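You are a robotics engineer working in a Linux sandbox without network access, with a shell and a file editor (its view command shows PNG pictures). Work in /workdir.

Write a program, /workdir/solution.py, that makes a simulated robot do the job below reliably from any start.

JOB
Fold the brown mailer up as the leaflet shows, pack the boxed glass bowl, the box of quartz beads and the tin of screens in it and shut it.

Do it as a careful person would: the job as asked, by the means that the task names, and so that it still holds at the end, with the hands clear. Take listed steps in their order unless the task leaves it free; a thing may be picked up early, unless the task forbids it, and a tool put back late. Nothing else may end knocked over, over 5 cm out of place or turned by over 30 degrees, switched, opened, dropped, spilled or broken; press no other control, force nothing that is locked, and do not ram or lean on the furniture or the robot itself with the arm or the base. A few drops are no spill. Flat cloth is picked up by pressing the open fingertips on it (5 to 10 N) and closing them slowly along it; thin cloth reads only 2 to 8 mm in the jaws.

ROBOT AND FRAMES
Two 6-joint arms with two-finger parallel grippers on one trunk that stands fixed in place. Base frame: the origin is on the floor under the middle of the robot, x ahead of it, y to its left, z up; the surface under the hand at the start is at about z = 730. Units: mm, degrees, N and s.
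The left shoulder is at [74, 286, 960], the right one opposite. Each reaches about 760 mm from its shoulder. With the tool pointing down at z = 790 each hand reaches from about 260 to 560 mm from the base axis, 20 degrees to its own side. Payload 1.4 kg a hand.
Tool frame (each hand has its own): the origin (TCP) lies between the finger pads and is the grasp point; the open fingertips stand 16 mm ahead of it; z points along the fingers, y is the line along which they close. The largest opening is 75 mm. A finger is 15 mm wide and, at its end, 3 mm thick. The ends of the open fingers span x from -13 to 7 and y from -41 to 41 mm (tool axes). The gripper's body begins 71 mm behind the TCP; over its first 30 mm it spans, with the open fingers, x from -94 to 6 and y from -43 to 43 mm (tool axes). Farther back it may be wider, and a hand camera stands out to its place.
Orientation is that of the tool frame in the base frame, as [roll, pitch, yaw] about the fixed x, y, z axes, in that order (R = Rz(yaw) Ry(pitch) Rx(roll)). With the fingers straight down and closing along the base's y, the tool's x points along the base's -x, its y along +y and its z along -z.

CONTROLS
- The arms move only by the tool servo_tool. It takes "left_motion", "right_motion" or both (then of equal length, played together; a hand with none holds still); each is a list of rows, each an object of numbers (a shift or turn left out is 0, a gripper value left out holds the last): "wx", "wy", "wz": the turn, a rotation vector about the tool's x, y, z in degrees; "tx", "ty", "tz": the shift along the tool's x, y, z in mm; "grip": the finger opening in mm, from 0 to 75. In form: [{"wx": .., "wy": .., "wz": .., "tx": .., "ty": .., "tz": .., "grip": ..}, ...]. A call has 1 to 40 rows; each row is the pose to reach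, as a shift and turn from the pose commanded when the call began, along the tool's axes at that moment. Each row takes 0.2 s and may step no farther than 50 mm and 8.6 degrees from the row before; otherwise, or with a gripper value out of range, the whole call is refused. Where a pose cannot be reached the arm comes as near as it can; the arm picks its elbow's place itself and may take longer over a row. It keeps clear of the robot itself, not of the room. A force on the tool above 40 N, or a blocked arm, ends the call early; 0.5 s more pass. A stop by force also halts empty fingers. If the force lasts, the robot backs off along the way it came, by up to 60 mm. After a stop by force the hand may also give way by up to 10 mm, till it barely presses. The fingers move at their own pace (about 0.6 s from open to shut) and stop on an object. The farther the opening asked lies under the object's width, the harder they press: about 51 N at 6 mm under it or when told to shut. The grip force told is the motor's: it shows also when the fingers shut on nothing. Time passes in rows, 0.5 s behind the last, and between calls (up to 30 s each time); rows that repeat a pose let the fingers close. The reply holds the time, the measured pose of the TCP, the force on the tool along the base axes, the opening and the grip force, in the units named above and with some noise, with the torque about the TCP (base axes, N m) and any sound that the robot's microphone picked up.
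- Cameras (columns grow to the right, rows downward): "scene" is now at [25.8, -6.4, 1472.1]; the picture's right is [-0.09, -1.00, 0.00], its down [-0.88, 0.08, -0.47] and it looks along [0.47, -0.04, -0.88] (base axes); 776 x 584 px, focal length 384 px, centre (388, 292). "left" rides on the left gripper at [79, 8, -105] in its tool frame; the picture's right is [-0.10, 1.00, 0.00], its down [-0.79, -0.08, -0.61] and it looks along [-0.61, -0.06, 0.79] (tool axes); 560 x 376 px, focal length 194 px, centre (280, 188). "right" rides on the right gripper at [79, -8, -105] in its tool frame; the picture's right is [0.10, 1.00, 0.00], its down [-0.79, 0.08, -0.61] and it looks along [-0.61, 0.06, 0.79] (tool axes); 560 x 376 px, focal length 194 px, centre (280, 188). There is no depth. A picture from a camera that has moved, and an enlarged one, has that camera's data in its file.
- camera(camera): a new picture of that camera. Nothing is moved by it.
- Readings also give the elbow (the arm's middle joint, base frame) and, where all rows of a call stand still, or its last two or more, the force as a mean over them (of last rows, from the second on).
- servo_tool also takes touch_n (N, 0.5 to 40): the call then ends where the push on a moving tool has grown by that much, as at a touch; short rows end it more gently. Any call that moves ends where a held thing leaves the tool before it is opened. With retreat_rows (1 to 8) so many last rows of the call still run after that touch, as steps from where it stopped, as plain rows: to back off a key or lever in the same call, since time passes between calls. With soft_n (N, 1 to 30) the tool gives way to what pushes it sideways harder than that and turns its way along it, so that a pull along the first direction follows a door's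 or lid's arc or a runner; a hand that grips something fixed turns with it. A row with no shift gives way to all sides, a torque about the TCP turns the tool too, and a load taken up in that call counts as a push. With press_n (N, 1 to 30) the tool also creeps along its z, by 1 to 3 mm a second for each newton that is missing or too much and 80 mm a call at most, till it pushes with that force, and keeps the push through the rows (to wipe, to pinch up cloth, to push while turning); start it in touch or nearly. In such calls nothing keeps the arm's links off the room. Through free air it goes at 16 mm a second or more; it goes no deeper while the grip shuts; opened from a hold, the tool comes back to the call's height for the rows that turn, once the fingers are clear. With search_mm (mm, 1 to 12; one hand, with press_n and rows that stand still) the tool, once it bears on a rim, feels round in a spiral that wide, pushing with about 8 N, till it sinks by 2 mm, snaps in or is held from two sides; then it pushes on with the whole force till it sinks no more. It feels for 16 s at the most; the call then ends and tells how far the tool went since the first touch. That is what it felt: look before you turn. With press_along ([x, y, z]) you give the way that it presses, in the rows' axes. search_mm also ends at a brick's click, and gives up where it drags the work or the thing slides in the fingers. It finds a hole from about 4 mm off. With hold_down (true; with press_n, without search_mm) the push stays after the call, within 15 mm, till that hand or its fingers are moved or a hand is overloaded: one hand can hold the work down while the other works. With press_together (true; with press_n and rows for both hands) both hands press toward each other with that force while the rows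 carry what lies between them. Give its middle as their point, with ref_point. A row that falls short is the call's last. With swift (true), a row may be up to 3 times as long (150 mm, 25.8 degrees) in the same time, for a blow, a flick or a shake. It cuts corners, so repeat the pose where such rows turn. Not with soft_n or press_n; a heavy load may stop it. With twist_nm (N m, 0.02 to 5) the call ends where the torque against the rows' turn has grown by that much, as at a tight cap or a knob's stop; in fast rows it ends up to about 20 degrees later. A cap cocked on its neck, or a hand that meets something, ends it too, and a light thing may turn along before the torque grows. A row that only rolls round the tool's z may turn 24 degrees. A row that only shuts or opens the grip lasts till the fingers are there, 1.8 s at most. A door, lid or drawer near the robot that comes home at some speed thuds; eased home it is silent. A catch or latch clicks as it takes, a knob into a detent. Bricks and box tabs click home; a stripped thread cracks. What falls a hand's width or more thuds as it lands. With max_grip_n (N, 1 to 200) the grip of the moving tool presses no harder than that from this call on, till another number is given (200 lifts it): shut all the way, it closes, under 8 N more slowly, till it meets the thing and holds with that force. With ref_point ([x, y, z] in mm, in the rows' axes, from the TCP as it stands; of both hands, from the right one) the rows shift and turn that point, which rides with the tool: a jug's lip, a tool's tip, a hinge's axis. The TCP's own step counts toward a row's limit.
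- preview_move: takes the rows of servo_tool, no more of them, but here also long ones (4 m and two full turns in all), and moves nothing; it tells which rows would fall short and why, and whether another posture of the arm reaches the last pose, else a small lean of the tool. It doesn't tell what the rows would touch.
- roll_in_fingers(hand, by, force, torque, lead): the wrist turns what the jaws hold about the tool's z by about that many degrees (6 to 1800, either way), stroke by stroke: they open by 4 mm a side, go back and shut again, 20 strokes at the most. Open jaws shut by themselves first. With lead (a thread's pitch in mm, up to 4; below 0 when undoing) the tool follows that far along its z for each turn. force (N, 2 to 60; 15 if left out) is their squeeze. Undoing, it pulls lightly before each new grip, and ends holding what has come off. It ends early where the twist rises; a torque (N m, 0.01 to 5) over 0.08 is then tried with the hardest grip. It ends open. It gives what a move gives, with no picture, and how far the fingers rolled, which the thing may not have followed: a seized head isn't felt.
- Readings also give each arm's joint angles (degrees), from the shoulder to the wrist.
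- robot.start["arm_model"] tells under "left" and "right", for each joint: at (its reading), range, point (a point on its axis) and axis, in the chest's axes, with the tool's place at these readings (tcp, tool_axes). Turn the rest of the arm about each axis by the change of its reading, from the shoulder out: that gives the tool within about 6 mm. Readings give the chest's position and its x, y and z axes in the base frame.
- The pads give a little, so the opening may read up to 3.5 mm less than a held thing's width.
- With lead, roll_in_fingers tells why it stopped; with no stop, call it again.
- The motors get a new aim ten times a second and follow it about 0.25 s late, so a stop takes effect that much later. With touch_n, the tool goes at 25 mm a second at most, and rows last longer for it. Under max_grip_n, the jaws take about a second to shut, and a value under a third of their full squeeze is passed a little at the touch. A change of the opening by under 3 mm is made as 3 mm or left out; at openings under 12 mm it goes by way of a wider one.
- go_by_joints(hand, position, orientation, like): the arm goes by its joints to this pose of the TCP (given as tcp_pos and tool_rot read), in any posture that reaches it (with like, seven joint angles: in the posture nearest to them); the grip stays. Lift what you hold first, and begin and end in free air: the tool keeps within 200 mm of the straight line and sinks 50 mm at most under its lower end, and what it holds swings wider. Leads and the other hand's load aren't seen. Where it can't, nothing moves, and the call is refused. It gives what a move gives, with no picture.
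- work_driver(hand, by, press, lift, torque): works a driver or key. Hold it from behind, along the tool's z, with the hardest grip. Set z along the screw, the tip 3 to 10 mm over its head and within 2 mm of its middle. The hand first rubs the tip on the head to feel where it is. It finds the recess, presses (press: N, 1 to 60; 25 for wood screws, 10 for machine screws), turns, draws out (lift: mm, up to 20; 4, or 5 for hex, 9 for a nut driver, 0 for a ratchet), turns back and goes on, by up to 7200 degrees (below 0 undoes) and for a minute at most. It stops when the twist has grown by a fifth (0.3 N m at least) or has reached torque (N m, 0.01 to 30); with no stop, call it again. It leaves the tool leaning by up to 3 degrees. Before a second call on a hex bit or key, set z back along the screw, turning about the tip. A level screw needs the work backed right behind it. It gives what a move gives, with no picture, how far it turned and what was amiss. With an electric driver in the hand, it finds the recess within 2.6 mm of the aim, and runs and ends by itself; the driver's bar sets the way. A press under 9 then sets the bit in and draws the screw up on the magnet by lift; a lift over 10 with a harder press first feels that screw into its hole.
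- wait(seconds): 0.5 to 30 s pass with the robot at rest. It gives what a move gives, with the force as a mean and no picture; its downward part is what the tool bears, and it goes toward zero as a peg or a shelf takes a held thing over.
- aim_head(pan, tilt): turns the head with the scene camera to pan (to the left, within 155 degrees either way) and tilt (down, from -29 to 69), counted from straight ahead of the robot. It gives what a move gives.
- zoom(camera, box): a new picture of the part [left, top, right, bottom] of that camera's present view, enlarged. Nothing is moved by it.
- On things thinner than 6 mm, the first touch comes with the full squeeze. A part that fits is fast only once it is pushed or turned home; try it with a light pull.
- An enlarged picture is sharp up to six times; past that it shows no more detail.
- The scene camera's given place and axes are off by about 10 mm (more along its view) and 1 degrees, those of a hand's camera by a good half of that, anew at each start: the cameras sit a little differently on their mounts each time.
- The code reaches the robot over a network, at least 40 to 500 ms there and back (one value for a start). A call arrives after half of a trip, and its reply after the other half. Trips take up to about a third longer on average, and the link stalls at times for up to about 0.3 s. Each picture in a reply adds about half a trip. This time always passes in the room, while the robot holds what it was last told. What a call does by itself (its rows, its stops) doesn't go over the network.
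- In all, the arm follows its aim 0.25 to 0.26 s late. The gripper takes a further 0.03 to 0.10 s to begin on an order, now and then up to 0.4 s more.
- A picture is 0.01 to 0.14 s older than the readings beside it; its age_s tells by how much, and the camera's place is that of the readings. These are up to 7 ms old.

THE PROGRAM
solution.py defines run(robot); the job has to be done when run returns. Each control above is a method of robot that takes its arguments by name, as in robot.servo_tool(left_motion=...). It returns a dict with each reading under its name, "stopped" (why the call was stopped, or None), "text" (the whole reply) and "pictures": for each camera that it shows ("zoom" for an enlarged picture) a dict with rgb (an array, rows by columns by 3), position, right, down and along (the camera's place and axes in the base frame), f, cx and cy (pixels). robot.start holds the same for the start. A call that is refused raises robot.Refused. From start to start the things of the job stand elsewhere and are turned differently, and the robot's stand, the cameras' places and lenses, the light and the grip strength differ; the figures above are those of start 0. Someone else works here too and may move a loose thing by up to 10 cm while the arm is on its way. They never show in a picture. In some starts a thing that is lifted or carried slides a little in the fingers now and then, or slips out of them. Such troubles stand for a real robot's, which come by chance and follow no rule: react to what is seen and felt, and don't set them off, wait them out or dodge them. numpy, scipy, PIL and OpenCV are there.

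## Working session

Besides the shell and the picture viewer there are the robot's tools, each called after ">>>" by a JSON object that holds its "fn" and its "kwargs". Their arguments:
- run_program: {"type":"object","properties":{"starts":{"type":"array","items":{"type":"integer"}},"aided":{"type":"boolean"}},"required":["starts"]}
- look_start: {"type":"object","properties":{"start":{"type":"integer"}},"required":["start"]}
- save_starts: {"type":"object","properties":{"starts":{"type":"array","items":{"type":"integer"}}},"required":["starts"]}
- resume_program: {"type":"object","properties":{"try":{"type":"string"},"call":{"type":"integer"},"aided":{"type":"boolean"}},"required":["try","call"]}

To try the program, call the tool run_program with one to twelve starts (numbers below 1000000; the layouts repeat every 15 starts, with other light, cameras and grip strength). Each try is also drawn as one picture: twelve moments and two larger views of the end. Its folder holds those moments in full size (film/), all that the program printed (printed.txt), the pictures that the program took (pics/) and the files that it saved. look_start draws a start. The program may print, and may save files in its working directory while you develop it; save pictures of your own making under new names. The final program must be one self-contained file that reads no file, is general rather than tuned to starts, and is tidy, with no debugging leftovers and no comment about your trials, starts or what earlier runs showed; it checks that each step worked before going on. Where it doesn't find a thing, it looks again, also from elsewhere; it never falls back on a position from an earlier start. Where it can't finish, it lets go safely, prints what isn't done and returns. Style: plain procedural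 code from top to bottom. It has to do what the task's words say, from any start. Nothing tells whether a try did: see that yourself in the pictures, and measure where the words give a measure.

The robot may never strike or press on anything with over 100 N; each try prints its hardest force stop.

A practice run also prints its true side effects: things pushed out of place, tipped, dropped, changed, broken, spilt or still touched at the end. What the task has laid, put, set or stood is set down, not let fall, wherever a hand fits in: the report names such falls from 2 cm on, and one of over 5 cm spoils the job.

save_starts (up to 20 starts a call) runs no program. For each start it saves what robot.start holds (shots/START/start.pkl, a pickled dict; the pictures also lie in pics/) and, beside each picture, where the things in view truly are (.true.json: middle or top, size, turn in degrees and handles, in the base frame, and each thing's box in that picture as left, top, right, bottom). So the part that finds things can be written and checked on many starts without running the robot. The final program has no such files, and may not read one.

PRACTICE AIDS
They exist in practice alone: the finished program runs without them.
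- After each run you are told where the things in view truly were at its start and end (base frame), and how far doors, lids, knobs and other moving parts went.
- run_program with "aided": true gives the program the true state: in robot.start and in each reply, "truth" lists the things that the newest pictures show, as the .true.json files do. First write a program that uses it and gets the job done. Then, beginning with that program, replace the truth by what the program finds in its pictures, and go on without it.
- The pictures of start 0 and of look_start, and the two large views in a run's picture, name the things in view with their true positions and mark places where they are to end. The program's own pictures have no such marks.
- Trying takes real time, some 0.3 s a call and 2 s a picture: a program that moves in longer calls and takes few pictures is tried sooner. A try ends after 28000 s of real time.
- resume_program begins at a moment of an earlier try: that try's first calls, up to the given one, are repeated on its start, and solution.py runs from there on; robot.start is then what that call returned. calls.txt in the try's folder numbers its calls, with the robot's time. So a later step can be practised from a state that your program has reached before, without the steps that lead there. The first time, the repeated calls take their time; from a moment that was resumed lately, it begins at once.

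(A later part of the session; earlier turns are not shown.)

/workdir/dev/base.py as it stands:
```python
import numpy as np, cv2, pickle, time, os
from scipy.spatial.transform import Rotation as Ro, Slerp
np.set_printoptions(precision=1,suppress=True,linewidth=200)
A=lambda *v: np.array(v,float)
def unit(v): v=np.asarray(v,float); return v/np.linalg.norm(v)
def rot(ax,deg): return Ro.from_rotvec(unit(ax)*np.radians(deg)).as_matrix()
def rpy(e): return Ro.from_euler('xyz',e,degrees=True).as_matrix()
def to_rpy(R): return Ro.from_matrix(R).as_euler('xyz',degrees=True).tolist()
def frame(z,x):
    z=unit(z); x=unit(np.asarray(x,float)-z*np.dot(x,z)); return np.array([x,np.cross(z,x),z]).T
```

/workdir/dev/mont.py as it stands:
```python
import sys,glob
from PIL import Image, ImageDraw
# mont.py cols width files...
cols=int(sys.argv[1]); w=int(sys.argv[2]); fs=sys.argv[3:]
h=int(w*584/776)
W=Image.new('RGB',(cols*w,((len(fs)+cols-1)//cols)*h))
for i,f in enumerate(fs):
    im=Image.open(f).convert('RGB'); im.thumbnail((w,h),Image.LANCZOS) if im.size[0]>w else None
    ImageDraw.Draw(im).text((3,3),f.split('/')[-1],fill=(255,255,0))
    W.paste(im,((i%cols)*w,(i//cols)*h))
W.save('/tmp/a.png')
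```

View /tmp/a.png

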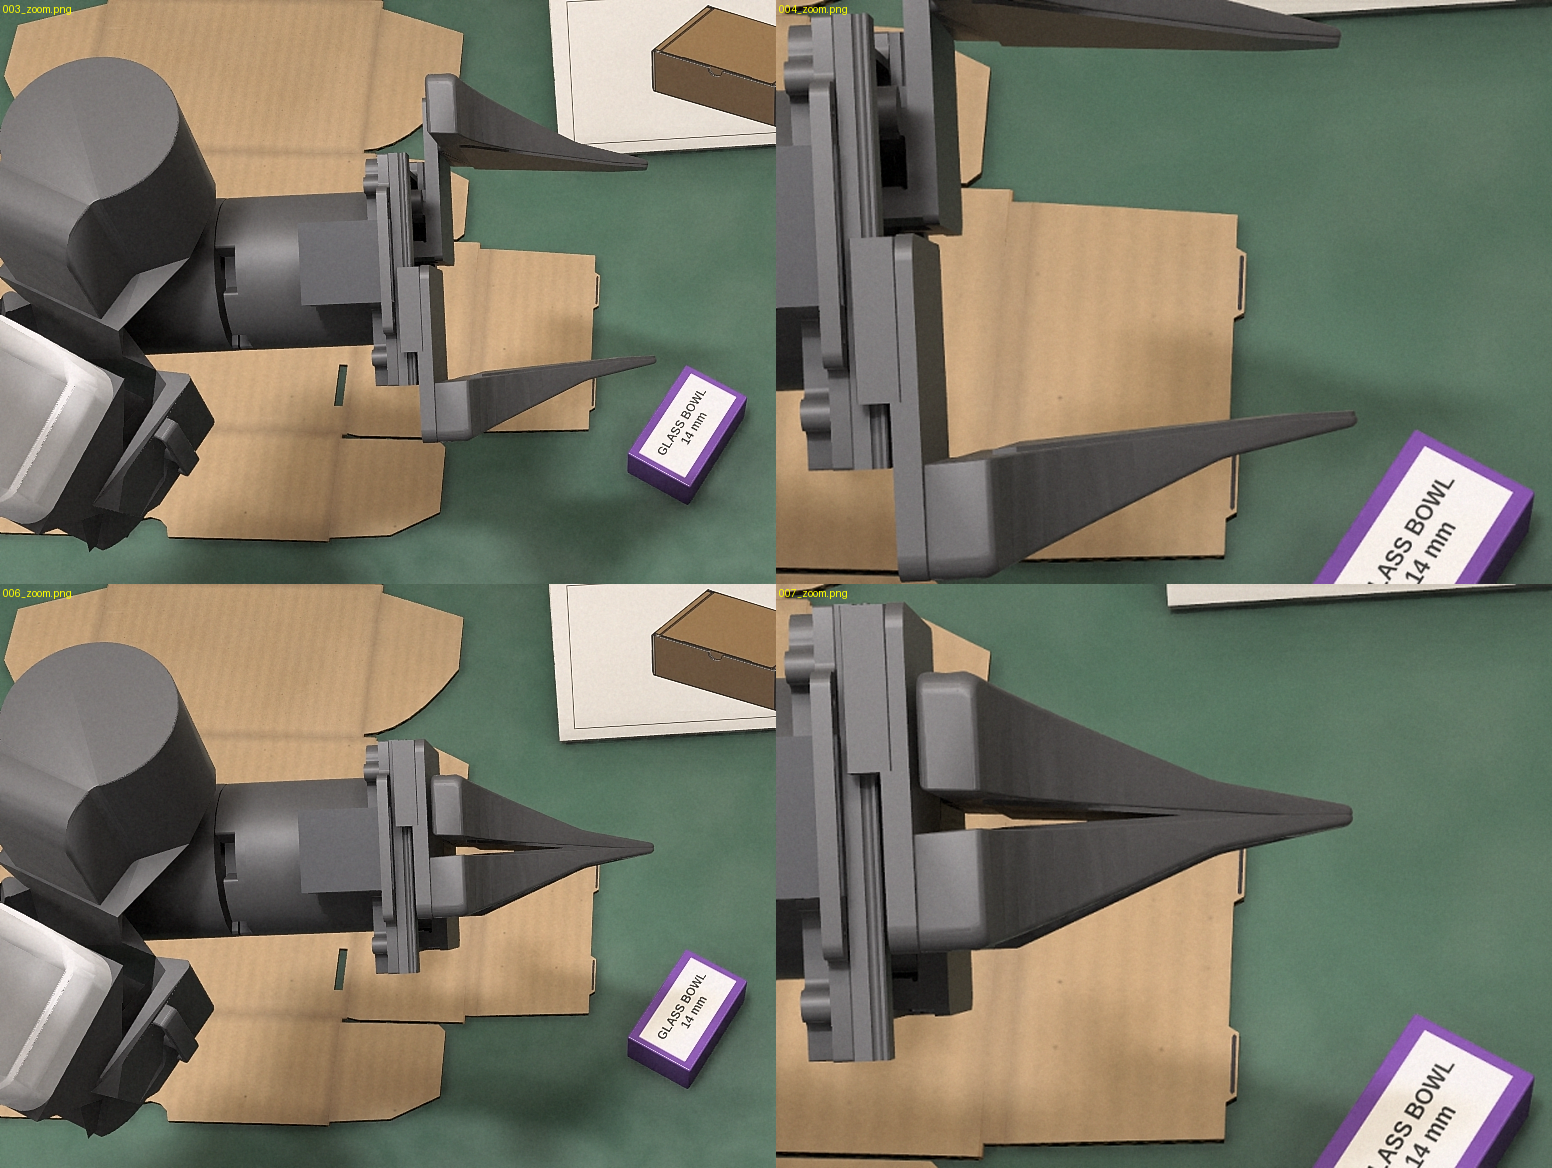

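```bash
cd /workdir; cat >> dev/base.py <<'EOF'

# ---------------------------------------------------------------- arm model
BASE={'left':A(60,300,960),'right':A(60,-300,960)}
def ik(h,P,R):
    """joint angles q1,q2,q3,q4,q5,q6 and the margin to the nearest limit"""
    W=P-166.3*R[:,2]-44*R[:,0]-BASE[h]
    az=np.arctan2(W[1],W[0]); e=A(np.cos(az),np.sin(az),0); n=A(-e[1],e[0],0)
    z=R[:,2]; f=unit(z-n*(z@n)); up=np.cross(f,n)
    pitch=np.degrees(np.arctan2(-f[2],f@e))
    Q=W-74*f-20*e; r,hh=Q@e,Q[2]; d=np.hypot(r,hh); L1,L2=264,np.hypot(245,60)
    c=(d*d-L1*L1-L2*L2)/(2*L1*L2); b=np.arccos(np.clip(c,-1,1))
    q2=np.degrees(np.arctan2(r,hh)-np.arctan2(L2*np.sin(b),L1+L2*np.cos(b)))
    q3=np.degrees(b+np.arctan2(60,245)); q4=(90+pitch-q2-q3+180)%360-180
    q5=np.degrees(np.arcsin(z@n)); q6=np.degrees(np.arctan2(R[:,0]@np.cross(z,-up),R[:,0]@-up))
    q=A(np.degrees(az),q2,q3,q4,q5,q6)
    m=min(118-q2,q2+88,175-q3,88-abs(q4),88-abs(q5),118-abs(q6),(L1+L2-d)/2)
    return q,m

S={'cmd':{}, 'r':None, 'robot':None}
HANDS=('left','right')
def read(h): r=S['r']; return A(*r[h+'_tcp_pos']),rpy(r[h+'_tool_rot'])
def call(name,**kw):
    r=getattr(S['robot'],name)(**kw)
    if 'left_tcp_pos' in r: S['r']=r
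    return r
def begin(robot):
    S['robot']=robot; S['r']=robot.start
    if 'left_tcp_pos' not in robot.start: call('wait',seconds=0.5)
    for h in HANDS: S['cmd'][h]=read(h)
def jump(h,P,R):
    r=call('go_by_joints',hand=h,position=[float(v) for v in P],orientation=to_rpy(R)); S['cmd'][h]=(A(*P),R); return r
def densify(paths,step,turn):
    n=len(next(iter(paths.values()))); out={h:[] for h in paths}; last={h:S['cmd'][h] for h in paths}
    for i in range(n):
        k=1
        for h in paths:
            P,R=paths[h][i][:2]; k=max(k,np.linalg.norm(P-last[h][0])/step,np.degrees(Ro.from_matrix(last[h][1].T@R).magnitude())/turn)
        k=int(np.ceil(k-1e-6))
        for h in paths:
            P,R=paths[h][i][:2]; g=paths[h][i][2] if len(paths[h][i])>2 else None; P0,R0=last[h]; w=Ro.from_matrix(R0.T@R).as_rotvec()
            out[h]+=[(P0+(P-P0)*j/k,R0@Ro.from_rotvec(w*j/k).as_matrix(),g) for j in range(1,k+1)]; last[h]=(P,R)
    return out
def rows(h,path):
    P0,R0=S['cmd'][h]; o=[]
    for P,R,g in path:
        d=dict(zip(('tx','ty','tz','wx','wy','wz'),map(float,[*(R0.T@(P-P0)),*Ro.from_matrix(R0.T@R).as_rotvec(degrees=True)])))
        if g is not None: d['grip']=float(g)
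        o.append(d)
    return o
def move(paths,step=30,turn=8,**kw):
    d=densify(paths,step,turn); n=len(next(iter(d.values())))
    for i in range(0,n,40):
        r=call('servo_tool',**{h+'_motion':rows(h,d[h][i:i+40]) for h in d},**kw)
        for h in d: S['cmd'][h]=d[h][i:i+40][-1][:2]
        if r['stopped']:
            print('STOP',r['stopped'])
            for h in d: S['cmd'][h]=read(h)
            break
    return r
def zoom_at(P,mm,cam=None,name='scene'):
    cam=cam or S['cam']
    q=np.array([cam['right'],cam['down'],cam['along']])@(np.array(P)-cam['position'])
    u,v=q[:2]/q[2]*cam['f']+[cam['cx'],cam['cy']]; w=mm*cam['f']/q[2]
    return call('zoom',camera=name,box=[u-w,v-w*.752,u+w,v+w*.752])
def extra(r):
    return ' | '.join(l for l in r['text'].split('\n') if not l.startswith(('left_','right_','chest','head','clock')))
def angles(r):
    return {t['name'][13:]:t['now'] for t in r.get('truth',[]) if 'now' in t and abs(t['now'])>0.4}
def box_truth(r):
    for t in r.get('truth',[]):
        if t['name']=='brown mailer': return t['centre'],t['yaw'],t['tilt']
def say(tag,h):
    r=S['r']; P,R=read(h); Pc,Rc=S['cmd'][h]
    print(tag,h[0],'P',P,'err',P-Pc,Ro.from_matrix(R@Rc.T).as_rotvec(degrees=True),'F',r[h+'_ft_force'],'w',r[h+'_width'],extra(r),angles(r),box_truth(r))
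EOF
cat > dev/exp.py <<'EOF'
def run(robot):
    begin(robot); S['cam']=robot.start['pictures']['scene']
    c,yaw,_=box_truth(robot.start); B=rot([0,0,1],yaw+90); O=A(c[0],c[1],730)
    def pose(tip,z,x,off=(0,0,16)):
        R=B@frame(z,x); return (O+B@A(*tip)-R@A(*off),R)
    Rz=A(0.3,0.5,-1)
    p=pose((20,-60,60),Rz,(-.5,-1,0)); print(ik('right',*p))
    jump('right',*p); move({'right':[(*p,0)]}); say('above','right')
    for z in (15,8,4,0,-4,-8):
        move({'right':[pose((20,-60,z),Rz,(-.5,-1,0))]}); say(z,'right')
    Lz=A(0.7,-0.2,-1); X=(0,1,0)
    p=pose((-140,40,60),Lz,X); print(ik('left',*p))
    jump('left',*p); move({'left':[(*p,0)]}); say('above','left')
    for z in (15,8,4,2,0,-2):
        move({'left':[pose((-140,40,z),Lz,X)]}); say(z,'left')
    call('camera',camera='left')
    for x in (-130,-124,-120,-116):
        move({'left':[pose((x,40,-1),Lz,X)]}); say(x,'left')
    call('camera',camera='left')
    for x,z in ((-116,3),(-116,8),(-114,14),(-105,20)):
        move({'left':[pose((x,40,z),Lz,X)]}); say((x,z),'left')
    say(angles(call('camera',camera='left')),'left')
    zoom_at(O,250)
EOF
cat > dev/mk.sh <<'EOF'
cd /workdir; cat dev/base.py dev/exp.py > solution.py
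EOF
sh dev/mk.sh; python3 -c "
exec(open('dev/base.py').read())
print(ik('left',A(251.1, 560.1, 998.6),rpy([179.9, 0.1, -129.9])), ik('right',A(275.4, -441.7, 1007.2),rpy([-179.4, 0.0, 179.7])))"
```

```text
(array([53.2, 21.4, 74.8, 83.7,  0.1,  3.1]), np.float64(4.321083006056369)) (array([-28.4,   5.1,  93.1,  81.5,  -0.5, -28.1]), np.float64(6.461584663521762))
```

>>> {"fn": "run_program", "kwargs": {"starts": [0], "aided": true}}

```text
start 0: the program ran to its end; ended at 31 s after 28 calls; force stops 0; side effects: spares mailer is still touched; picture: runs/005_start0/film.png
truly, at the start (base frame, mm): brown mailer middle [441.0, 68.0, 731.0], turned -83.0 degrees; boxed glass bowl middle [322.0, -175.0, 742.0], turned 13.0 degrees; brown mailer inside top [445.0, 68.0, 733.0], turned -83.0 degrees; box of quartz beads middle [299.0, -296.0, 739.0], turned -43.0 degrees; tin of screens middle [421.0, -313.0, 739.0], turned -63.0 degrees; brown mailer front wall middle [349.0, 57.0, 731.0], turned to 0.0 degrees (shut 90.0, open 0.0); brown mailer right front ear middle [364.0, -65.0, 731.0], turned to -0.0 degrees (shut 90.0, open 0.0); brown mailer left front ear middle [336.0, 178.0, 731.0], turned to -0.0 degrees (shut 90.0, open 0.0); brown mailer right inner wall middle [464.0, -130.0, 731.0], turned to 0.0 degrees (shut 90.0, open 0.0); brown mailer right wall top middle [460.0, -96.0, 731.0], turned to 0.0 degrees (shut 90.0, open 0.0); brown mailer right outer wall middle [456.0, -62.0, 731.0], turned to 0.0 degrees (shut 90.0, open 0.0); brown mailer left outer wall middle [426.0, 197.0, 731.0], turned to 0.0 degrees (shut 90.0, open 0.0); brown mailer left wall top middle [422.0, 231.0, 731.0], turned to 0.0 degrees (shut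 90.0, open 0.0); mailer leaflet middle [649.0, -285.0, 863.0], turned -90.0 degrees; brown mailer back wall middle [534.0, 78.0, 731.0], turned to -0.0 degrees (shut 90.0, open 0.0); brown mailer left inner wall middle [418.0, 265.0, 731.0], turned to 0.0 degrees (shut 90.0, open 0.0)
truly, at the end (base frame, mm): brown mailer middle [443.0, 69.0, 731.0], turned -83.0 degrees; boxed glass bowl middle [322.0, -175.0, 742.0], turned 13.0 degrees; brown mailer inside top [447.0, 69.0, 733.0], turned -83.0 degrees; box of quartz beads middle [299.0, -296.0, 739.0], turned -43.0 degrees; brown mailer front wall middle [351.0, 58.0, 732.0], turned to 0.0 degrees (shut 90.0, open 0.0); brown mailer right outer wall middle [458.0, -60.0, 731.0], turned to 0.0 degrees (shut 90.0, open 0.0); brown mailer right back ear middle [548.0, -42.0, 732.0], turned to 0.0 degrees (shut 90.0, open 0.0); brown mailer right wall top middle [462.0, -95.0, 732.0], turned to -0.0 degrees (shut 90.0, open 0.0); brown mailer left front ear middle [337.0, 180.0, 732.0], turned to 0.0 degrees (shut 90.0, open 0.0); brown mailer back wall middle [535.0, 80.0, 731.0], turned to 0.0 degrees (shut 90.0, open 0.0); brown mailer right front ear middle [366.0, -63.0, 732.0], turned to 0.0 degrees (shut 90.0, open 0.0); brown mailer right inner wall middle [466.0, -129.0, 732.0], turned to -0.0 degrees (shut 90.0, open 0.0); brown mailer left outer wall middle [427.0, 198.0, 732.0], turned to 0.1 degrees (shut 90.0, open 0.0); brown mailer right lid wing middle [640.0, -19.0, 732.0], turned to 0.0 degrees (shut 90.0, open 0.0); brown mailer left wall top middle [423.0, 233.0, 732.0], turned to -0.0 degrees (shut 90.0, open 0.0); brown mailer lid middle [626.0, 90.0, 732.0], turned to -0.0 degrees (shut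 90.0, open 0.0)
truly, parts that move: brown mailer front wall turns from 90 (shut) to 0 (open) degrees: 0 at the start, 0 to 0 on the way, 0 at the end; brown mailer right front ear turns from 90 (shut) to 0 (open) degrees: -0 at the start, -0 to -0 on the way, 0 at the end; brown mailer left front ear turns from 90 (shut) to 0 (open) degrees: -0 at the start, -0 to -0 on the way, 0 at the end; brown mailer right inner wall turns from 90 (shut) to 0 (open) degrees: 0 at the start, 0 to 0 on the way, -0 at the end; brown mailer right wall top turns from 90 (shut) to 0 (open) degrees: 0 at the start, 0 to 0 on the way, -0 at the end; brown mailer right outer wall turns from 90 (shut) to 0 (open) degrees: 0 at the start, 0 to 0 on the way, 0 at the end; brown mailer left outer wall turns from 90 (shut) to 0 (open) degrees: 0 at the start, 0 to 0.1 on the way, 0.1 at the end; brown mailer left wall top turns from 90 (shut) to 0 (open) degrees: 0 at the start, 0 to 0 on the way, -0 at the end
.0] {} ([441.0, 68.0, 731.0], -83.0, 0)
4 l P [286.5  92.8 748. ] err [-1.4  0.7  1.1] [0.1 0.3 0.1] F [-0.7, 1.6, 2.6] w 0.0 left joints allow a turn about the tool's z of: [10.0, -30.0] {} ([441.0, 68.0, 731.0], -83.0, 0)
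2 l P [287.   93.4 746. ] err [-0.9  1.3  1.1] [0.1 0.3 0.2] F [-1.0, 0.1, 2.5] w 0.0 left joints allow a turn about the tool's z of: [10.0, -30.0] {} ([441.0, 68.0, 731.0], -83.0, 0)
0 l P [287.3  93.4 744.4] err [-0.6  1.3  1.5] [0.1 0.3 0.2] F [-1.0, 0.6, 2.1] w 0.0 left joints allow a turn about the tool's z of: [10.0, -30.0] {} ([441.0, 68.0, 731.0], -83.0, 0)
-2 l P [287.   93.2 741.6] err [-0.9  1.1  0.7] [0.  0.3 0.2] F [0.7, -0.7, 2.6] w 0.0 left joints allow a turn about the tool's z of: [10.0, -30.0] {} ([442.0, 68.0, 731.0], -83.0, 0)
-130 l P [296.8  95.3 741.9] err [-1.  2. -0.] [0.1 0.3 0.4] F [-2.2, 1.3, 2.4] w 0.0 left joints allow a turn about the tool's z of: [20.0, -40.0] {} ([442.0, 68.0, 731.0], -83.0, 0)
-124 l P [303.   96.5 742.3] err [-0.7  2.4  0.4] [0.1 0.3 0.4] F [-1.0, 1.7, 1.9] w 0.0 left joints allow a turn about the tool's z of: [20.0, -50.0] {} ([442.0, 68.0, 731.0], -83.0, 0)
-120 l P [306.2  96.3 741.9] err [-1.5  1.8 -0. ] [0.  0.1 0.4] F [-1.3, 1.4, 3.1] w 0.0 left joints allow a turn about the tool's z of: [30.0, -60.0] {} ([442.0, 68.0, 731.0], -83.0, 0)
-116 l P [308.1  97.  741.6] err [-3.6  2.  -0.3] [0.4 0.4 0.2] F [-2.9, 0.3, 6.9] w 0.0 left joints allow a turn about the tool's z of: [30.0, -60.0] {} ([442.0, 69.0, 731.0], -83.0, 0)
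(-116, 3) l P [309.2  96.2 744.7] err [-2.5  1.2 -1.2] [0.  0.1 0.2] F [0.3, -2.5, -3.7] w 0.0 left joints allow a turn about the tool's z of: [40.0, -60.0] {} ([442.0, 69.0, 731.0], -83.0, 0)
(-116, 8) l P [310.3  94.5 748.7] err [-1.4 -0.5 -2.2] [-0.3  0.   0.3] F [-0.9, -0.1, -2.6] w 0.0 left joints allow a turn about the tool's z of: [40.0, -60.0] {} ([443.0, 69.0, 731.0], -83.0, 0)
(-114, 14) l P [312.4  94.2 755.1] err [-1.3 -1.1 -1.8] [-0.2 -0.2  0.2] F [-0.6, -1.2, -2.7] w 0.0 left joints allow a turn about the tool's z of: [50.0, -60.0] {} ([443.0, 69.0, 731.0], -83.0, 0)
(-105, 20) l P [321.8  96.  760.9] err [-0.8 -0.4 -2. ] [ 0.  -0.2  0.2] F [-0.1, -0.2, -4.7] w 0.0 left joints allow a turn about the tool's z of: [80.0, -160.0] {} ([443.0, 69.0, 731.0], -83.0, 0)
{} l P [321.8  96.  760.9] err [-0.8 -0.4 -2. ] [ 0.  -0.2  0.2] F [-0.1, -0.2, -4.7] w 0.0 left joints allow a turn about the tool's z of: [80.0, -160.0] {} ([443.0, 69.0, 731.0], -83.0, 0)
```

```bash
cd /workdir; head -12 runs/005_start0/printed.txt | cut -c1-200; python3 dev/mont.py 2 776 runs/005_start0/pics/0[12]*.png
```

```text
(array([ 34.5,  44.6,  85.5,  23.4,  15.3, -33. ]), np.float64(48.91150513290205))
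above r P [464.9   3.8 804.6] err [0.  0.3 0.8] [-0.1 -0.2 -0. ] F [0.4, 0.2, 1.4] w 0.0 right joints allow a turn about the tool's z of: [150.0, -30.0] {} ([441.0, 68.0, 731.0], -83.0, 0)
15 r P [463.5   2.9 761.4] err [-1.4 -0.6  2.6] [-0.1 -0.2 -0. ] F [-0.6, -0.7, 2.4] w 0.0 right joints allow a turn about the tool's z of: [150.0, -20.0] {} ([441.0, 68.0, 731.0], -83.0, 0)
8 r P [463.7   3.  753.2] err [-1.2 -0.5  1.4] [-0.1 -0.1 -0.1] F [-1.3, -0.7, 2.2] w 0.0 right joints allow a turn about the tool's z of: [150.0, -30.0] {} ([441.0, 68.0, 731.0], -83.0, 0)
4 r P [463.2   3.8 751.5] err [-1.7  0.3  3.7] [-0.1 -0.1  0. ] F [-4.5, -3.0, 6.7] w 0.0 right joints allow a turn about the tool's z of: [150.0, -80.0] {} ([441.0, 68.0, 731.0], -83.0, 0)
0 r P [462.5   4.2 750.5] err [-2.4  0.7  6.7] [-0.1  0.  -0. ] F [-6.9, -5.2, 11.8] w 0.0 right joints allow a turn about the tool's z of: [150.0, -80.0] {} ([441.0, 68.0, 731.0], -83.0, 0)
-4 r P [462.2   4.2 749.1] err [-2.7  0.7  9.3] [ 0.1  0.2 -0.1] F [-7.9, -5.2, 19.9] w 0.0 right joints allow a turn about the tool's z of: [150.0, -80.0] {} ([441.0, 68.0, 731.0], -83.0, 0)
-8 r P [462.2   4.2 748.1] err [-2.7  0.7 12.3] [ 0.1  0.7 -0.2] F [-9.9, -8.3, 26.3] w 0.0 right joints allow a turn about the tool's z of: [150.0, -80.0] {} ([441.0, 68.0, 731.0], -83.0, 0)
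(array([-60.7,  15.7, 141.8,  -1.8,  27.5,  31.2]), np.float64(33.155559308169416))
above l P [287.8  92.4 802.6] err [-0.1  0.3 -0.3] [-0.1  0.2  0.1] F [0.2, 0.1, 0.3] w 0.0 left joints allow a turn about the tool's z of: [40.0, -30.0] {} ([441.0, 68.0, 731.0], -83.0, 0)
15 l P [287.5  93.  760.1] err [-0.4  0.9  2.2] [-0.1  0.2  0.2] F [-1.1, 0.3, 2.7] w 0.0 left joints allow a turn about the tool's z of: [20.0, -30.0] {} ([441.0, 68.0, 731.0], -83.0, 0)
8 l P [286.   93.5 752.4] err [-1.9  1.4  1.5] [0.2 0.4 0.1] F [-0.8, 1.0, 2.7] w 0.0 left joints allow a turn about the tool's z of: [10.0, -30.0] {} ([441.0, 68.0, 731.0], -83.0, 0)
```

View /tmp/a.png

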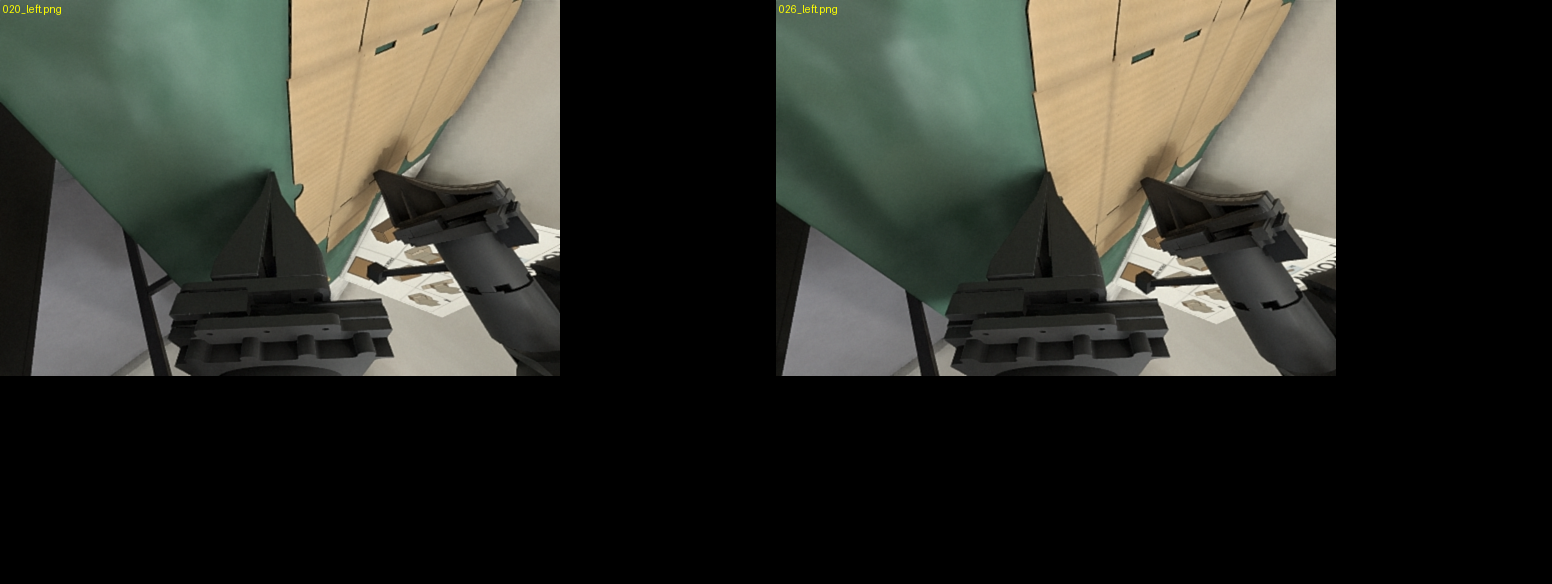

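```bash
cd /workdir; python3 - <<'EOF'
s=open('dev/base.py').read()
s=s.replace("('left_','right_','chest','head','clock')","('left','right','chest','head','clock')")
s=s.replace("print(tag,h[0],'P',P,'err',P-Pc,Ro.from_matrix(R@Rc.T).as_rotvec(degrees=True),'F',r[h+'_ft_force'],'w',r[h+'_width'],extra(r),angles(r),box_truth(r))",
"print(tag,h[0],P,'e',P-Pc,'F',A(*r[h+'_ft_force']),extra(r),angles(r),box_truth(r))")
s=s.replace("return t['centre'],t['yaw'],t['tilt']","return [int(v) for v in t['centre']],int(t['yaw']),t['tilt']")
open('dev/base.py','w').write(s)
EOF
cat > dev/exp.py <<'EOF'
def run(robot):
    begin(robot); S['cam']=robot.start['pictures']['scene']
    c,yaw,_=box_truth(robot.start); B=rot([0,0,1],yaw+90); O=A(c[0],c[1],730)
    def pose(tip,z,x,off=(0,0,16)):
        R=B@frame(z,x); return (O+B@A(*tip)-R@A(*off),R)
    Rz=A(0.3,0.5,-1)
    p=pose((20,-60,60),Rz,(-.5,-1,0))
    jump('right',*p); move({'right':[(*p,0),pose((20,-60,15),Rz,(-.5,-1,0)),pose((20,-60,-3),Rz,(-.5,-1,0))]})
    Lz=A(1,0,-1); X=(0,1,0)
    p=pose((-140,40,60),Lz,X); print(ik('left',*p))
    jump('left',*p); move({'left':[(*p,0)]})
    for z in (5,0,-3,-6):
        move({'left':[pose((-140,40,z),Lz,X)]}); say(z,'left')
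    for x in (-124,-120,-116,-112):
        move({'left':[pose((x,40,-5),Lz,X)]}); say(x,'left')
    r=call('zoom',camera='left',box=[220,130,340,210])
    for x,z in ((-112,-1),(-112,3),(-112,8),(-110,14),(-100,18)):
        move({'left':[pose((x,40,z),Lz,X)]}); say((x,z),'left')
        r=call('zoom',camera='left',box=[220,130,340,210])
    zoom_at(O,250)
EOF
sh dev/mk.sh
```

```text
(no output)
```

>>> {"fn": "run_program", "kwargs": {"starts": [0], "aided": true}}

```text
start 0: the program ran to its end; ended at 25 s after 24 calls; force stops 0; side effects: spares mailer is still touched; picture: runs/006_start0/film.png
truly, at the start (base frame, mm): brown mailer middle [441.0, 68.0, 731.0], turned -83.0 degrees; boxed glass bowl middle [322.0, -175.0, 742.0], turned 13.0 degrees; brown mailer inside top [445.0, 68.0, 733.0], turned -83.0 degrees; box of quartz beads middle [299.0, -296.0, 739.0], turned -43.0 degrees; tin of screens middle [421.0, -313.0, 739.0], turned -63.0 degrees; brown mailer front wall middle [349.0, 57.0, 731.0], turned to 0.0 degrees (shut 90.0, open 0.0); brown mailer right front ear middle [364.0, -65.0, 731.0], turned to -0.0 degrees (shut 90.0, open 0.0); brown mailer left front ear middle [336.0, 178.0, 731.0], turned to -0.0 degrees (shut 90.0, open 0.0); brown mailer right inner wall middle [464.0, -130.0, 731.0], turned to 0.0 degrees (shut 90.0, open 0.0); brown mailer right wall top middle [460.0, -96.0, 731.0], turned to 0.0 degrees (shut 90.0, open 0.0); brown mailer right outer wall middle [456.0, -62.0, 731.0], turned to 0.0 degrees (shut 90.0, open 0.0); brown mailer left outer wall middle [426.0, 197.0, 731.0], turned to 0.0 degrees (shut 90.0, open 0.0); brown mailer left wall top middle [422.0, 231.0, 731.0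], turned to 0.0 degrees (shut 90.0, open 0.0); mailer leaflet middle [649.0, -285.0, 863.0], turned -90.0 degrees; brown mailer back wall middle [534.0, 78.0, 731.0], turned to -0.0 degrees (shut 90.0, open 0.0); brown mailer left inner wall middle [418.0, 265.0, 731.0], turned to 0.0 degrees (shut 90.0, open 0.0)
truly, at the end (base frame, mm): brown mailer middle [442.0, 68.0, 731.0], turned -83.0 degrees; boxed glass bowl middle [322.0, -175.0, 742.0], turned 13.0 degrees; brown mailer inside top [446.0, 69.0, 733.0], turned -83.0 degrees; box of quartz beads middle [299.0, -296.0, 739.0], turned -43.0 degrees; tin of screens middle [421.0, -313.0, 739.0], turned -63.0 degrees; brown mailer right outer wall middle [457.0, -61.0, 731.0], turned to 0.0 degrees (shut 90.0, open 0.0); brown mailer front wall middle [350.0, 57.0, 732.0], turned to 0.1 degrees (shut 90.0, open 0.0); brown mailer right back ear middle [547.0, -43.0, 732.0], turned to 0.0 degrees (shut 90.0, open 0.0); brown mailer right wall top middle [461.0, -96.0, 732.0], turned to -0.0 degrees (shut 90.0, open 0.0); brown mailer back wall middle [534.0, 79.0, 731.0], turned to 0.0 degrees (shut 90.0, open 0.0); brown mailer left front ear middle [336.0, 179.0, 732.0], turned to -0.0 degrees (shut 90.0, open 0.0); brown mailer right front ear middle [365.0, -64.0, 732.0], turned to 0.0 degrees (shut 90.0, open 0.0); brown mailer right inner wall middle [465.0, -130.0, 732.0], turned to -0.0 degrees (shut 90.0, open 0.0); brown mailer left outer wall middle [426.0, 197.0, 732.0], turned to 0.0 degrees (shut 90.0, open 0.0); brown mailer right lid wing middle [639.0, -20.0, 731.0], turned to 0.0 degrees (shut 90.0, open 0.0); brown mailer lid middle [625.0, 90.0, 732.0], turned to -0.0 degrees (shut 90.0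, open 0.0)
truly, parts that move: brown mailer front wall turns from 90 (shut) to 0 (open) degrees: 0 at the start, 0 to 0.1 on the way, 0.1 at the end; brown mailer right front ear turns from 90 (shut) to 0 (open) degrees: -0 at the start, -0 to -0 on the way, 0 at the end; brown mailer left front ear turns from 90 (shut) to 0 (open) degrees: -0 at the start, -0 to -0 on the way, -0 at the end; brown mailer right inner wall turns from 90 (shut) to 0 (open) degrees: 0 at the start, 0 to 0 on the way, -0 at the end; brown mailer right wall top turns from 90 (shut) to 0 (open) degrees: 0 at the start, 0 to 0 on the way, -0 at the end; brown mailer right outer wall turns from 90 (shut) to 0 (open) degrees: 0 at the start, 0 to 0 on the way, 0 at the end; brown mailer left outer wall turns from 90 (shut) to 0 (open) degrees: 0 at the start, 0 to 0 on the way, 0 at the end; brown mailer left wall top turns from 90 (shut) to 0 (open) degrees: 0 at the start, 0 to 0 on the way, 0 at the end
(array([-66.9,  25. , 134.8,   4.7,  42.8,  22.2]), np.float64(40.18094033844932))
5 l [285.6  89.2 770.3] e [-0.3 -0.1 24. ] F [-0.5 -0.1  2.7]  {} ([441, 68, 731], -83, 0)
0 l [285.1  89.2 769.4] e [-0.8 -0.1 28.1] F [-1.7  1.4  2.1]  {} ([441, 68, 731], -83, 0)
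-3 l [285.2  89.2 769.4] e [-0.7 -0.1 31.1] F [-0.5  1.8  2.5]  {} ([441, 68, 731], -83, 0)
-6 l [285.2  89.2 769.4] e [-0.7 -0.1 34.1] F [-0.7  1.6  2.5]  {} ([441, 68, 731], -83, 0)
-124 l [302.3  91.8 770.1] e [ 0.5  0.6 33.8] F [-0.4 -2.8 -3.3]  {} ([441, 68, 731], -83, 0)
-120 l [304.1  92.5 770.1] e [-1.7  0.8 33.8] F [-0.5  0.3 -1.3]  {} ([441, 68, 731], -83, 0)
-116 l [309.7  92.4 770.7] e [-0.1  0.2 34.4] F [ 0.1 -0.9 -0.4]  {} ([441, 68, 731], -83, 0)
-112 l [312.3  93.  771.1] e [-1.4  0.3 34.8] F [-0.4 -1.2  0.2]  {} ([441, 68, 731], -83, 0)
(-112, -1) l [313.2  92.  774.5] e [-0.5 -0.7 34.2] F [-0.1 -0.3 -3.1]  {} ([442, 68, 731], -83, 0)
(-112, 3) l [314.2  92.6 778.2] e [ 0.5 -0.1 33.9] F [-0.3  0.  -3.2]  {} ([442, 68, 731], -83, 0)
(-112, 8) l [314.5  92.3 783.1] e [ 0.8 -0.4 33.8] F [ 1.  -2.1 -2.4]  {} ([442, 68, 731], -83, 0)
(-110, 14) l [315.9  93.1 788.7] e [ 0.2  0.2 33.4] F [-0.9 -0.6 -2.3]  {} ([442, 68, 731], -83, 0)
(-100, 18) l [324.9  97.  792.3] e [-0.7  2.9 33. ] F [-0.3 -1.5 -2.9]  {} ([442, 68, 731], -83, 0)
```

```bash
cd /workdir; python3 dev/mont.py 3 500 runs/006_start0/pics/0[12]*zoom.png
```

```text
(no output)
```

View /tmp/a.png

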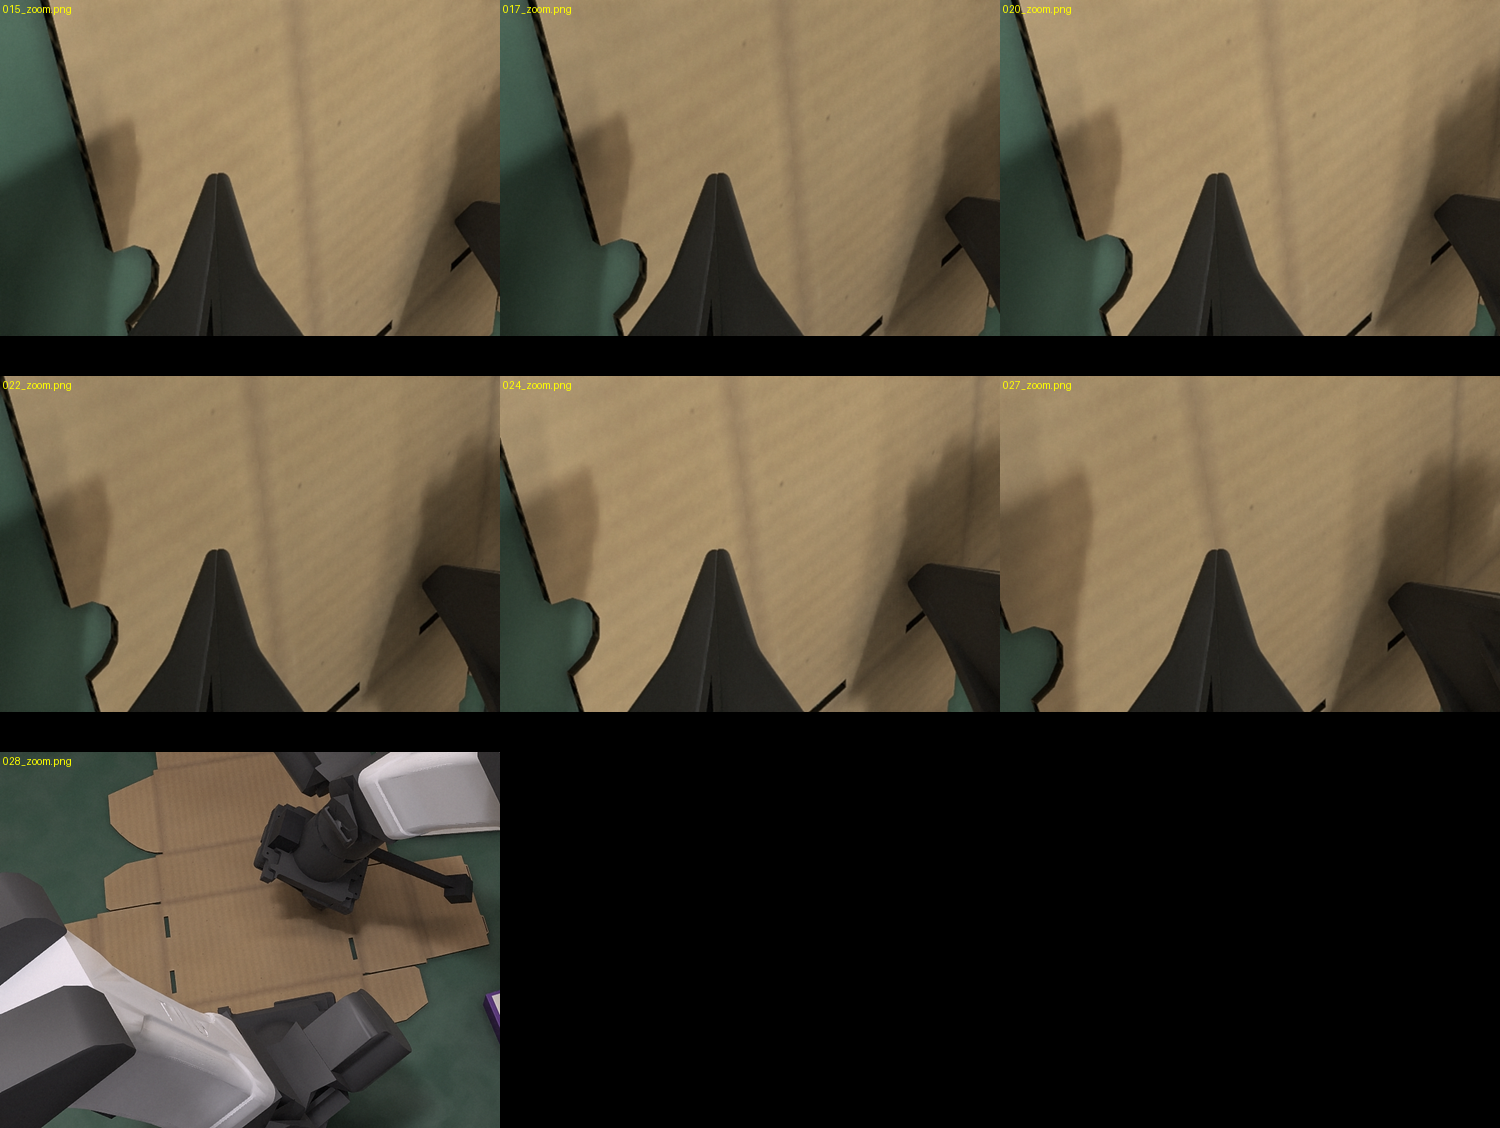

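```bash
cd /workdir; python3 - <<'EOF'
import json,numpy as np
def bp(f,u,v,z):
    c=json.load(open(f)); d=np.array(c['along'])+np.array(c['right'])*(u-c['cx'])/c['f']+np.array(c['down'])*(v-c['cy'])/c['f']; p=np.array(c['position']); return (p+d*(z-p[2])/d[2]).round()
f='start0/pics/000_scene.json'
print(bp(f,703,540,893),bp(f,104,455,893),bp(f,400,395,893),bp(f,176,409,730))
EOF
cat > dev/exp.py <<'EOF'
def pv(h,P,R):
    r=robot_.preview_move(**{h+'_motion':rows(h,[(P,R,None)])}); return r['text']
def run(robot):
    global robot_; robot_=robot
    begin(robot); S['cam']=robot.start['pictures']['scene']
    jump('right',A(300,-400,950),rpy([180,0,150]))
    R=frame((1,0,-1),(0,1,0))
    jump('left',A(330,100,850),R)
    for x in (330,310,290,270):
        print(x,pv('left',A(x,100,740),R))
    print(pv('left',A(330,-380,950),rpy([180,0,130])))
    print(pv('left',A(730,100,750),R))
    r=move({'left':[(A(290,100,760),R)]}); print(r['text']); print(r.keys())
EOF
sh dev/mk.sh
```

```text
[ -60. -401.  893.] [110. 383. 893.] [156. -36. 893.] [204. 378. 730.]
```

>>> {"fn": "run_program", "kwargs": {"starts": [0], "aided": true}}

```text
start 0: the program ran to its end; ended at 7 s after 9 calls; force stops 0; side effects: none; picture: runs/007_start0/film.png
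truly, at the start (base frame, mm): brown mailer middle [441.0, 68.0, 731.0], turned -83.0 degrees; boxed glass bowl middle [322.0, -175.0, 742.0], turned 13.0 degrees; brown mailer inside top [445.0, 68.0, 733.0], turned -83.0 degrees; box of quartz beads middle [299.0, -296.0, 739.0], turned -43.0 degrees; tin of screens middle [421.0, -313.0, 739.0], turned -63.0 degrees; brown mailer front wall middle [349.0, 57.0, 731.0], turned to 0.0 degrees (shut 90.0, open 0.0); brown mailer right front ear middle [364.0, -65.0, 731.0], turned to -0.0 degrees (shut 90.0, open 0.0); brown mailer left front ear middle [336.0, 178.0, 731.0], turned to -0.0 degrees (shut 90.0, open 0.0); brown mailer right inner wall middle [464.0, -130.0, 731.0], turned to 0.0 degrees (shut 90.0, open 0.0); brown mailer right wall top middle [460.0, -96.0, 731.0], turned to 0.0 degrees (shut 90.0, open 0.0); brown mailer right outer wall middle [456.0, -62.0, 731.0], turned to 0.0 degrees (shut 90.0, open 0.0); brown mailer left outer wall middle [426.0, 197.0, 731.0], turned to 0.0 degrees (shut 90.0, open 0.0); brown mailer left wall top middle [422.0, 231.0, 731.0], turned to 0.0 degrees (shut 90.0, open 0.0); mailer leaflet middle [649.0, -285.0, 863.0], turned -90.0 degrees; brown mailer back wall middle [534.0, 78.0, 731.0], turned to -0.0 degrees (shut 90.0, open 0.0); brown mailer left inner wall middle [418.0, 265.0, 731.0], turned to 0.0 degrees (shut 90.0, open 0.0)
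truly, at the end (base frame, mm): brown mailer middle [441.0, 68.0, 731.0], turned -83.0 degrees; boxed glass bowl middle [322.0, -175.0, 742.0], turned 13.0 degrees; brown mailer inside top [445.0, 68.0, 733.0], turned -83.0 degrees; box of quartz beads middle [299.0, -296.0, 739.0], turned -43.0 degrees; tin of screens middle [421.0, -313.0, 739.0], turned -63.0 degrees; brown mailer front wall middle [349.0, 57.0, 731.0], turned to 0.0 degrees (shut 90.0, open 0.0); brown mailer left front ear middle [336.0, 178.0, 731.0], turned to -0.0 degrees (shut 90.0, open 0.0); brown mailer left outer wall middle [426.0, 197.0, 731.0], turned to 0.0 degrees (shut 90.0, open 0.0); brown mailer right front ear middle [364.0, -65.0, 731.0], turned to -0.0 degrees (shut 90.0, open 0.0); brown mailer left wall top middle [422.0, 231.0, 731.0], turned to 0.0 degrees (shut 90.0, open 0.0); brown mailer left inner wall middle [418.0, 265.0, 731.0], turned to 0.0 degrees (shut 90.0, open 0.0); brown mailer right outer wall middle [456.0, -62.0, 731.0], turned to 0.0 degrees (shut 90.0, open 0.0); brown mailer back wall middle [534.0, 78.0, 731.0], turned to -0.0 degrees (shut 90.0, open 0.0); brown mailer left back ear middle [518.0, 200.0, 731.0], turned to 0.0 degrees (shut 90.0, open 0.0); brown mailer right wall top middle [460.0, -96.0, 731.0], turned to 0.0 degrees (shut 90.0, open 0.0); brown mailer right inner wall middle [464.0, -130.0, 731.0], turned to 0.0 degrees (shut 90.0, open 0.0)
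truly, parts that move: brown mailer front wall turns from 90 (shut) to 0 (open) degrees: 0 at the start, 0 to 0 on the way, 0 at the end; brown mailer right front ear turns from 90 (shut) to 0 (open) degrees: -0 at the start, -0 to -0 on the way, -0 at the end; brown mailer left front ear turns from 90 (shut) to 0 (open) degrees: -0 at the start, -0 to -0 on the way, -0 at the end; brown mailer right inner wall turns from 90 (shut) to 0 (open) degrees: 0 at the start, 0 to 0 on the way, 0 at the end; brown mailer right wall top turns from 90 (shut) to 0 (open) degrees: 0 at the start, 0 to 0 on the way, 0 at the end; brown mailer right outer wall turns from 90 (shut) to 0 (open) degrees: 0 at the start, 0 to 0 on the way, 0 at the end; brown mailer left outer wall turns from 90 (shut) to 0 (open) degrees: 0 at the start, 0 to 0 on the way, 0 at the end; brown mailer left wall top turns from 90 (shut) to 0 (open) degrees: 0 at the start, 0 to 0 on the way, 0 at the end
w 1: the arm would meet the robot's body; short by 11.0 mm and 0.0 degrees; no clear posture reaches the last pose from here; it does with the tool turned by [0.0, 15.0, 0.0] degrees about the base axes)
290 left hand would fall short: row 1 (row 1: the arm would meet the robot's body; short by 25.0 mm and 0.0 degrees; no clear posture reaches the last pose from here; it does with the tool turned by [0.0, 15.0, 0.0] degrees about the base axes)
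270 left hand would fall short: row 1 (row 1: the arm would meet the robot's body; short by 39.0 mm and 0.0 degrees; no clear posture reaches the last pose from here; it does with the tool turned by [0.0, 15.0, 0.0] degrees about the base axes)
left hand would fall short: row 1 (row 1: joint 4 at its end (1 is at the shoulder); short by 270.0 mm and 33.0 degrees; no clear posture reaches the last pose from here)
left hand would fall short: row 1 (row 1: the arm is stretched; short by 21.0 mm and 0.0 degrees; no clear posture reaches the last pose from here; it does with the tool turned by [-15.0, -21.0, -15.0] degrees about the base axes)
clock: 7.0
left_tcp_pos: [294.6, 99.4, 768.1]
left_tool_rot: [135.4, -0.3, 89.7]
left_ft_force: [-0.1, 2.7, 2.8]
left_torque: [0.04, 0.09, -0.08]
left_width: 75.0
left_gripper_force: 0.1
left_joint angles: [64.3, 29.7, 0.0, 142.8, -15.5, 129.2, -34.4]
left_elbow: [124.9, 163.9, 1188.9]
left hand out of reach, approached as far as the arm can: row 4 (row 4: the arm would meet the robot's body; short by 10.0 mm and 0.0 degrees)
right_tcp_pos: [300.3, -400.9, 949.8]
right_tool_rot: [-180.0, 0.1, 149.9]
right_ft_force: [1.1, -0.9, 0.9]
right_torque: [0.0, -0.03, -0.01]
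right_width: 75.0
right_gripper_force: 0.0
right_joint angles: [-23.8, 7.3, 0.0, 103.7, 68.9, 90.0, 6.3]
right_elbow: [109.1, -321.9, 1221.9]
left joints allow a turn about the tool's z of: [0.0, -30.0]
chest position: [0.1, -0.0, 959.9]
chest axes: [[1.0, 0.0, 0.0], [0.0, 1.0, 0.0], [0.0, 0.0, 1.0]]
head pan, tilt: [-5.1, 62.1]
dict_keys(['stopped', 'text', 'clock', 'left_tcp_pos', 'left_tool_rot', 'left_ft_force', 'left_torque', 'left_width', 'left_gripper_force', 'left_joint angles', 'left_elbow', 'left hand out of reach, approached as far as the arm can', 'right_tcp_pos', 'right_tool_rot', 'right_ft_force', 'right_torque', 'right_width', 'right_gripper_force', 'right_joint angles', 'right_elbow', "left joints allow a turn about the tool's z of", 'chest position', 'chest axes', 'head pan, tilt', 'truth', 'pictures'])
```

```bash
cd /workdir; python3 - <<'EOF'
s=open('dev/base.py').read()
s=s.replace("if not l.startswith(('left','right','chest','head','clock')))","if not l.startswith(('left_','right_','chest','head','clock','left joints','right joints')))")
open('dev/base.py','w').write(s)
EOF
cat > dev/exp.py <<'EOF'
def run(robot):
    begin(robot); S['cam']=robot.start['pictures']['scene']
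    c,yaw,_=box_truth(robot.start); B=rot([0,0,1],yaw+90); O=A(c[0],c[1],730)
    def pose(tip,z,x,off=(0,0,16)):
        R=B@frame(z,x); return (O+B@A(*tip)-R@A(*off),R)
    Rz=A(0.0,0.7,-1); RX=(0,-1,0)
    p=pose((30,-70,60),Rz,RX)
    jump('right',*p); move({'right':[(*p,0),pose((30,-70,15),Rz,RX),pose((30,-70,-3),Rz,RX)]}); say('hold','right')
    Lz=A(0.6,0,-1); X=(0,1,0)
    p=pose((-140,40,60),Lz,X); print(ik('left',*p))
    jump('left',*p); move({'left':[(*p,0)]})
    for z in (5,0,-3,-6,-8):
        move({'left':[pose((-140,40,z),Lz,X)]}); say(z,'left')
    for x in (-124,-120,-116,-112):
        move({'left':[pose((x,40,-6),Lz,X)]}); say(x,'left')
    r=call('zoom',camera='left',box=[220,130,340,210])
    for x,z in ((-112,-1),(-112,3),(-112,8),(-110,14),(-100,18)):
        move({'left':[pose((x,40,z),Lz,X)]}); say((x,z),'left')
        r=call('zoom',camera='left',box=[220,130,340,210])
EOF
sh dev/mk.sh
```

```text
(no output)
```

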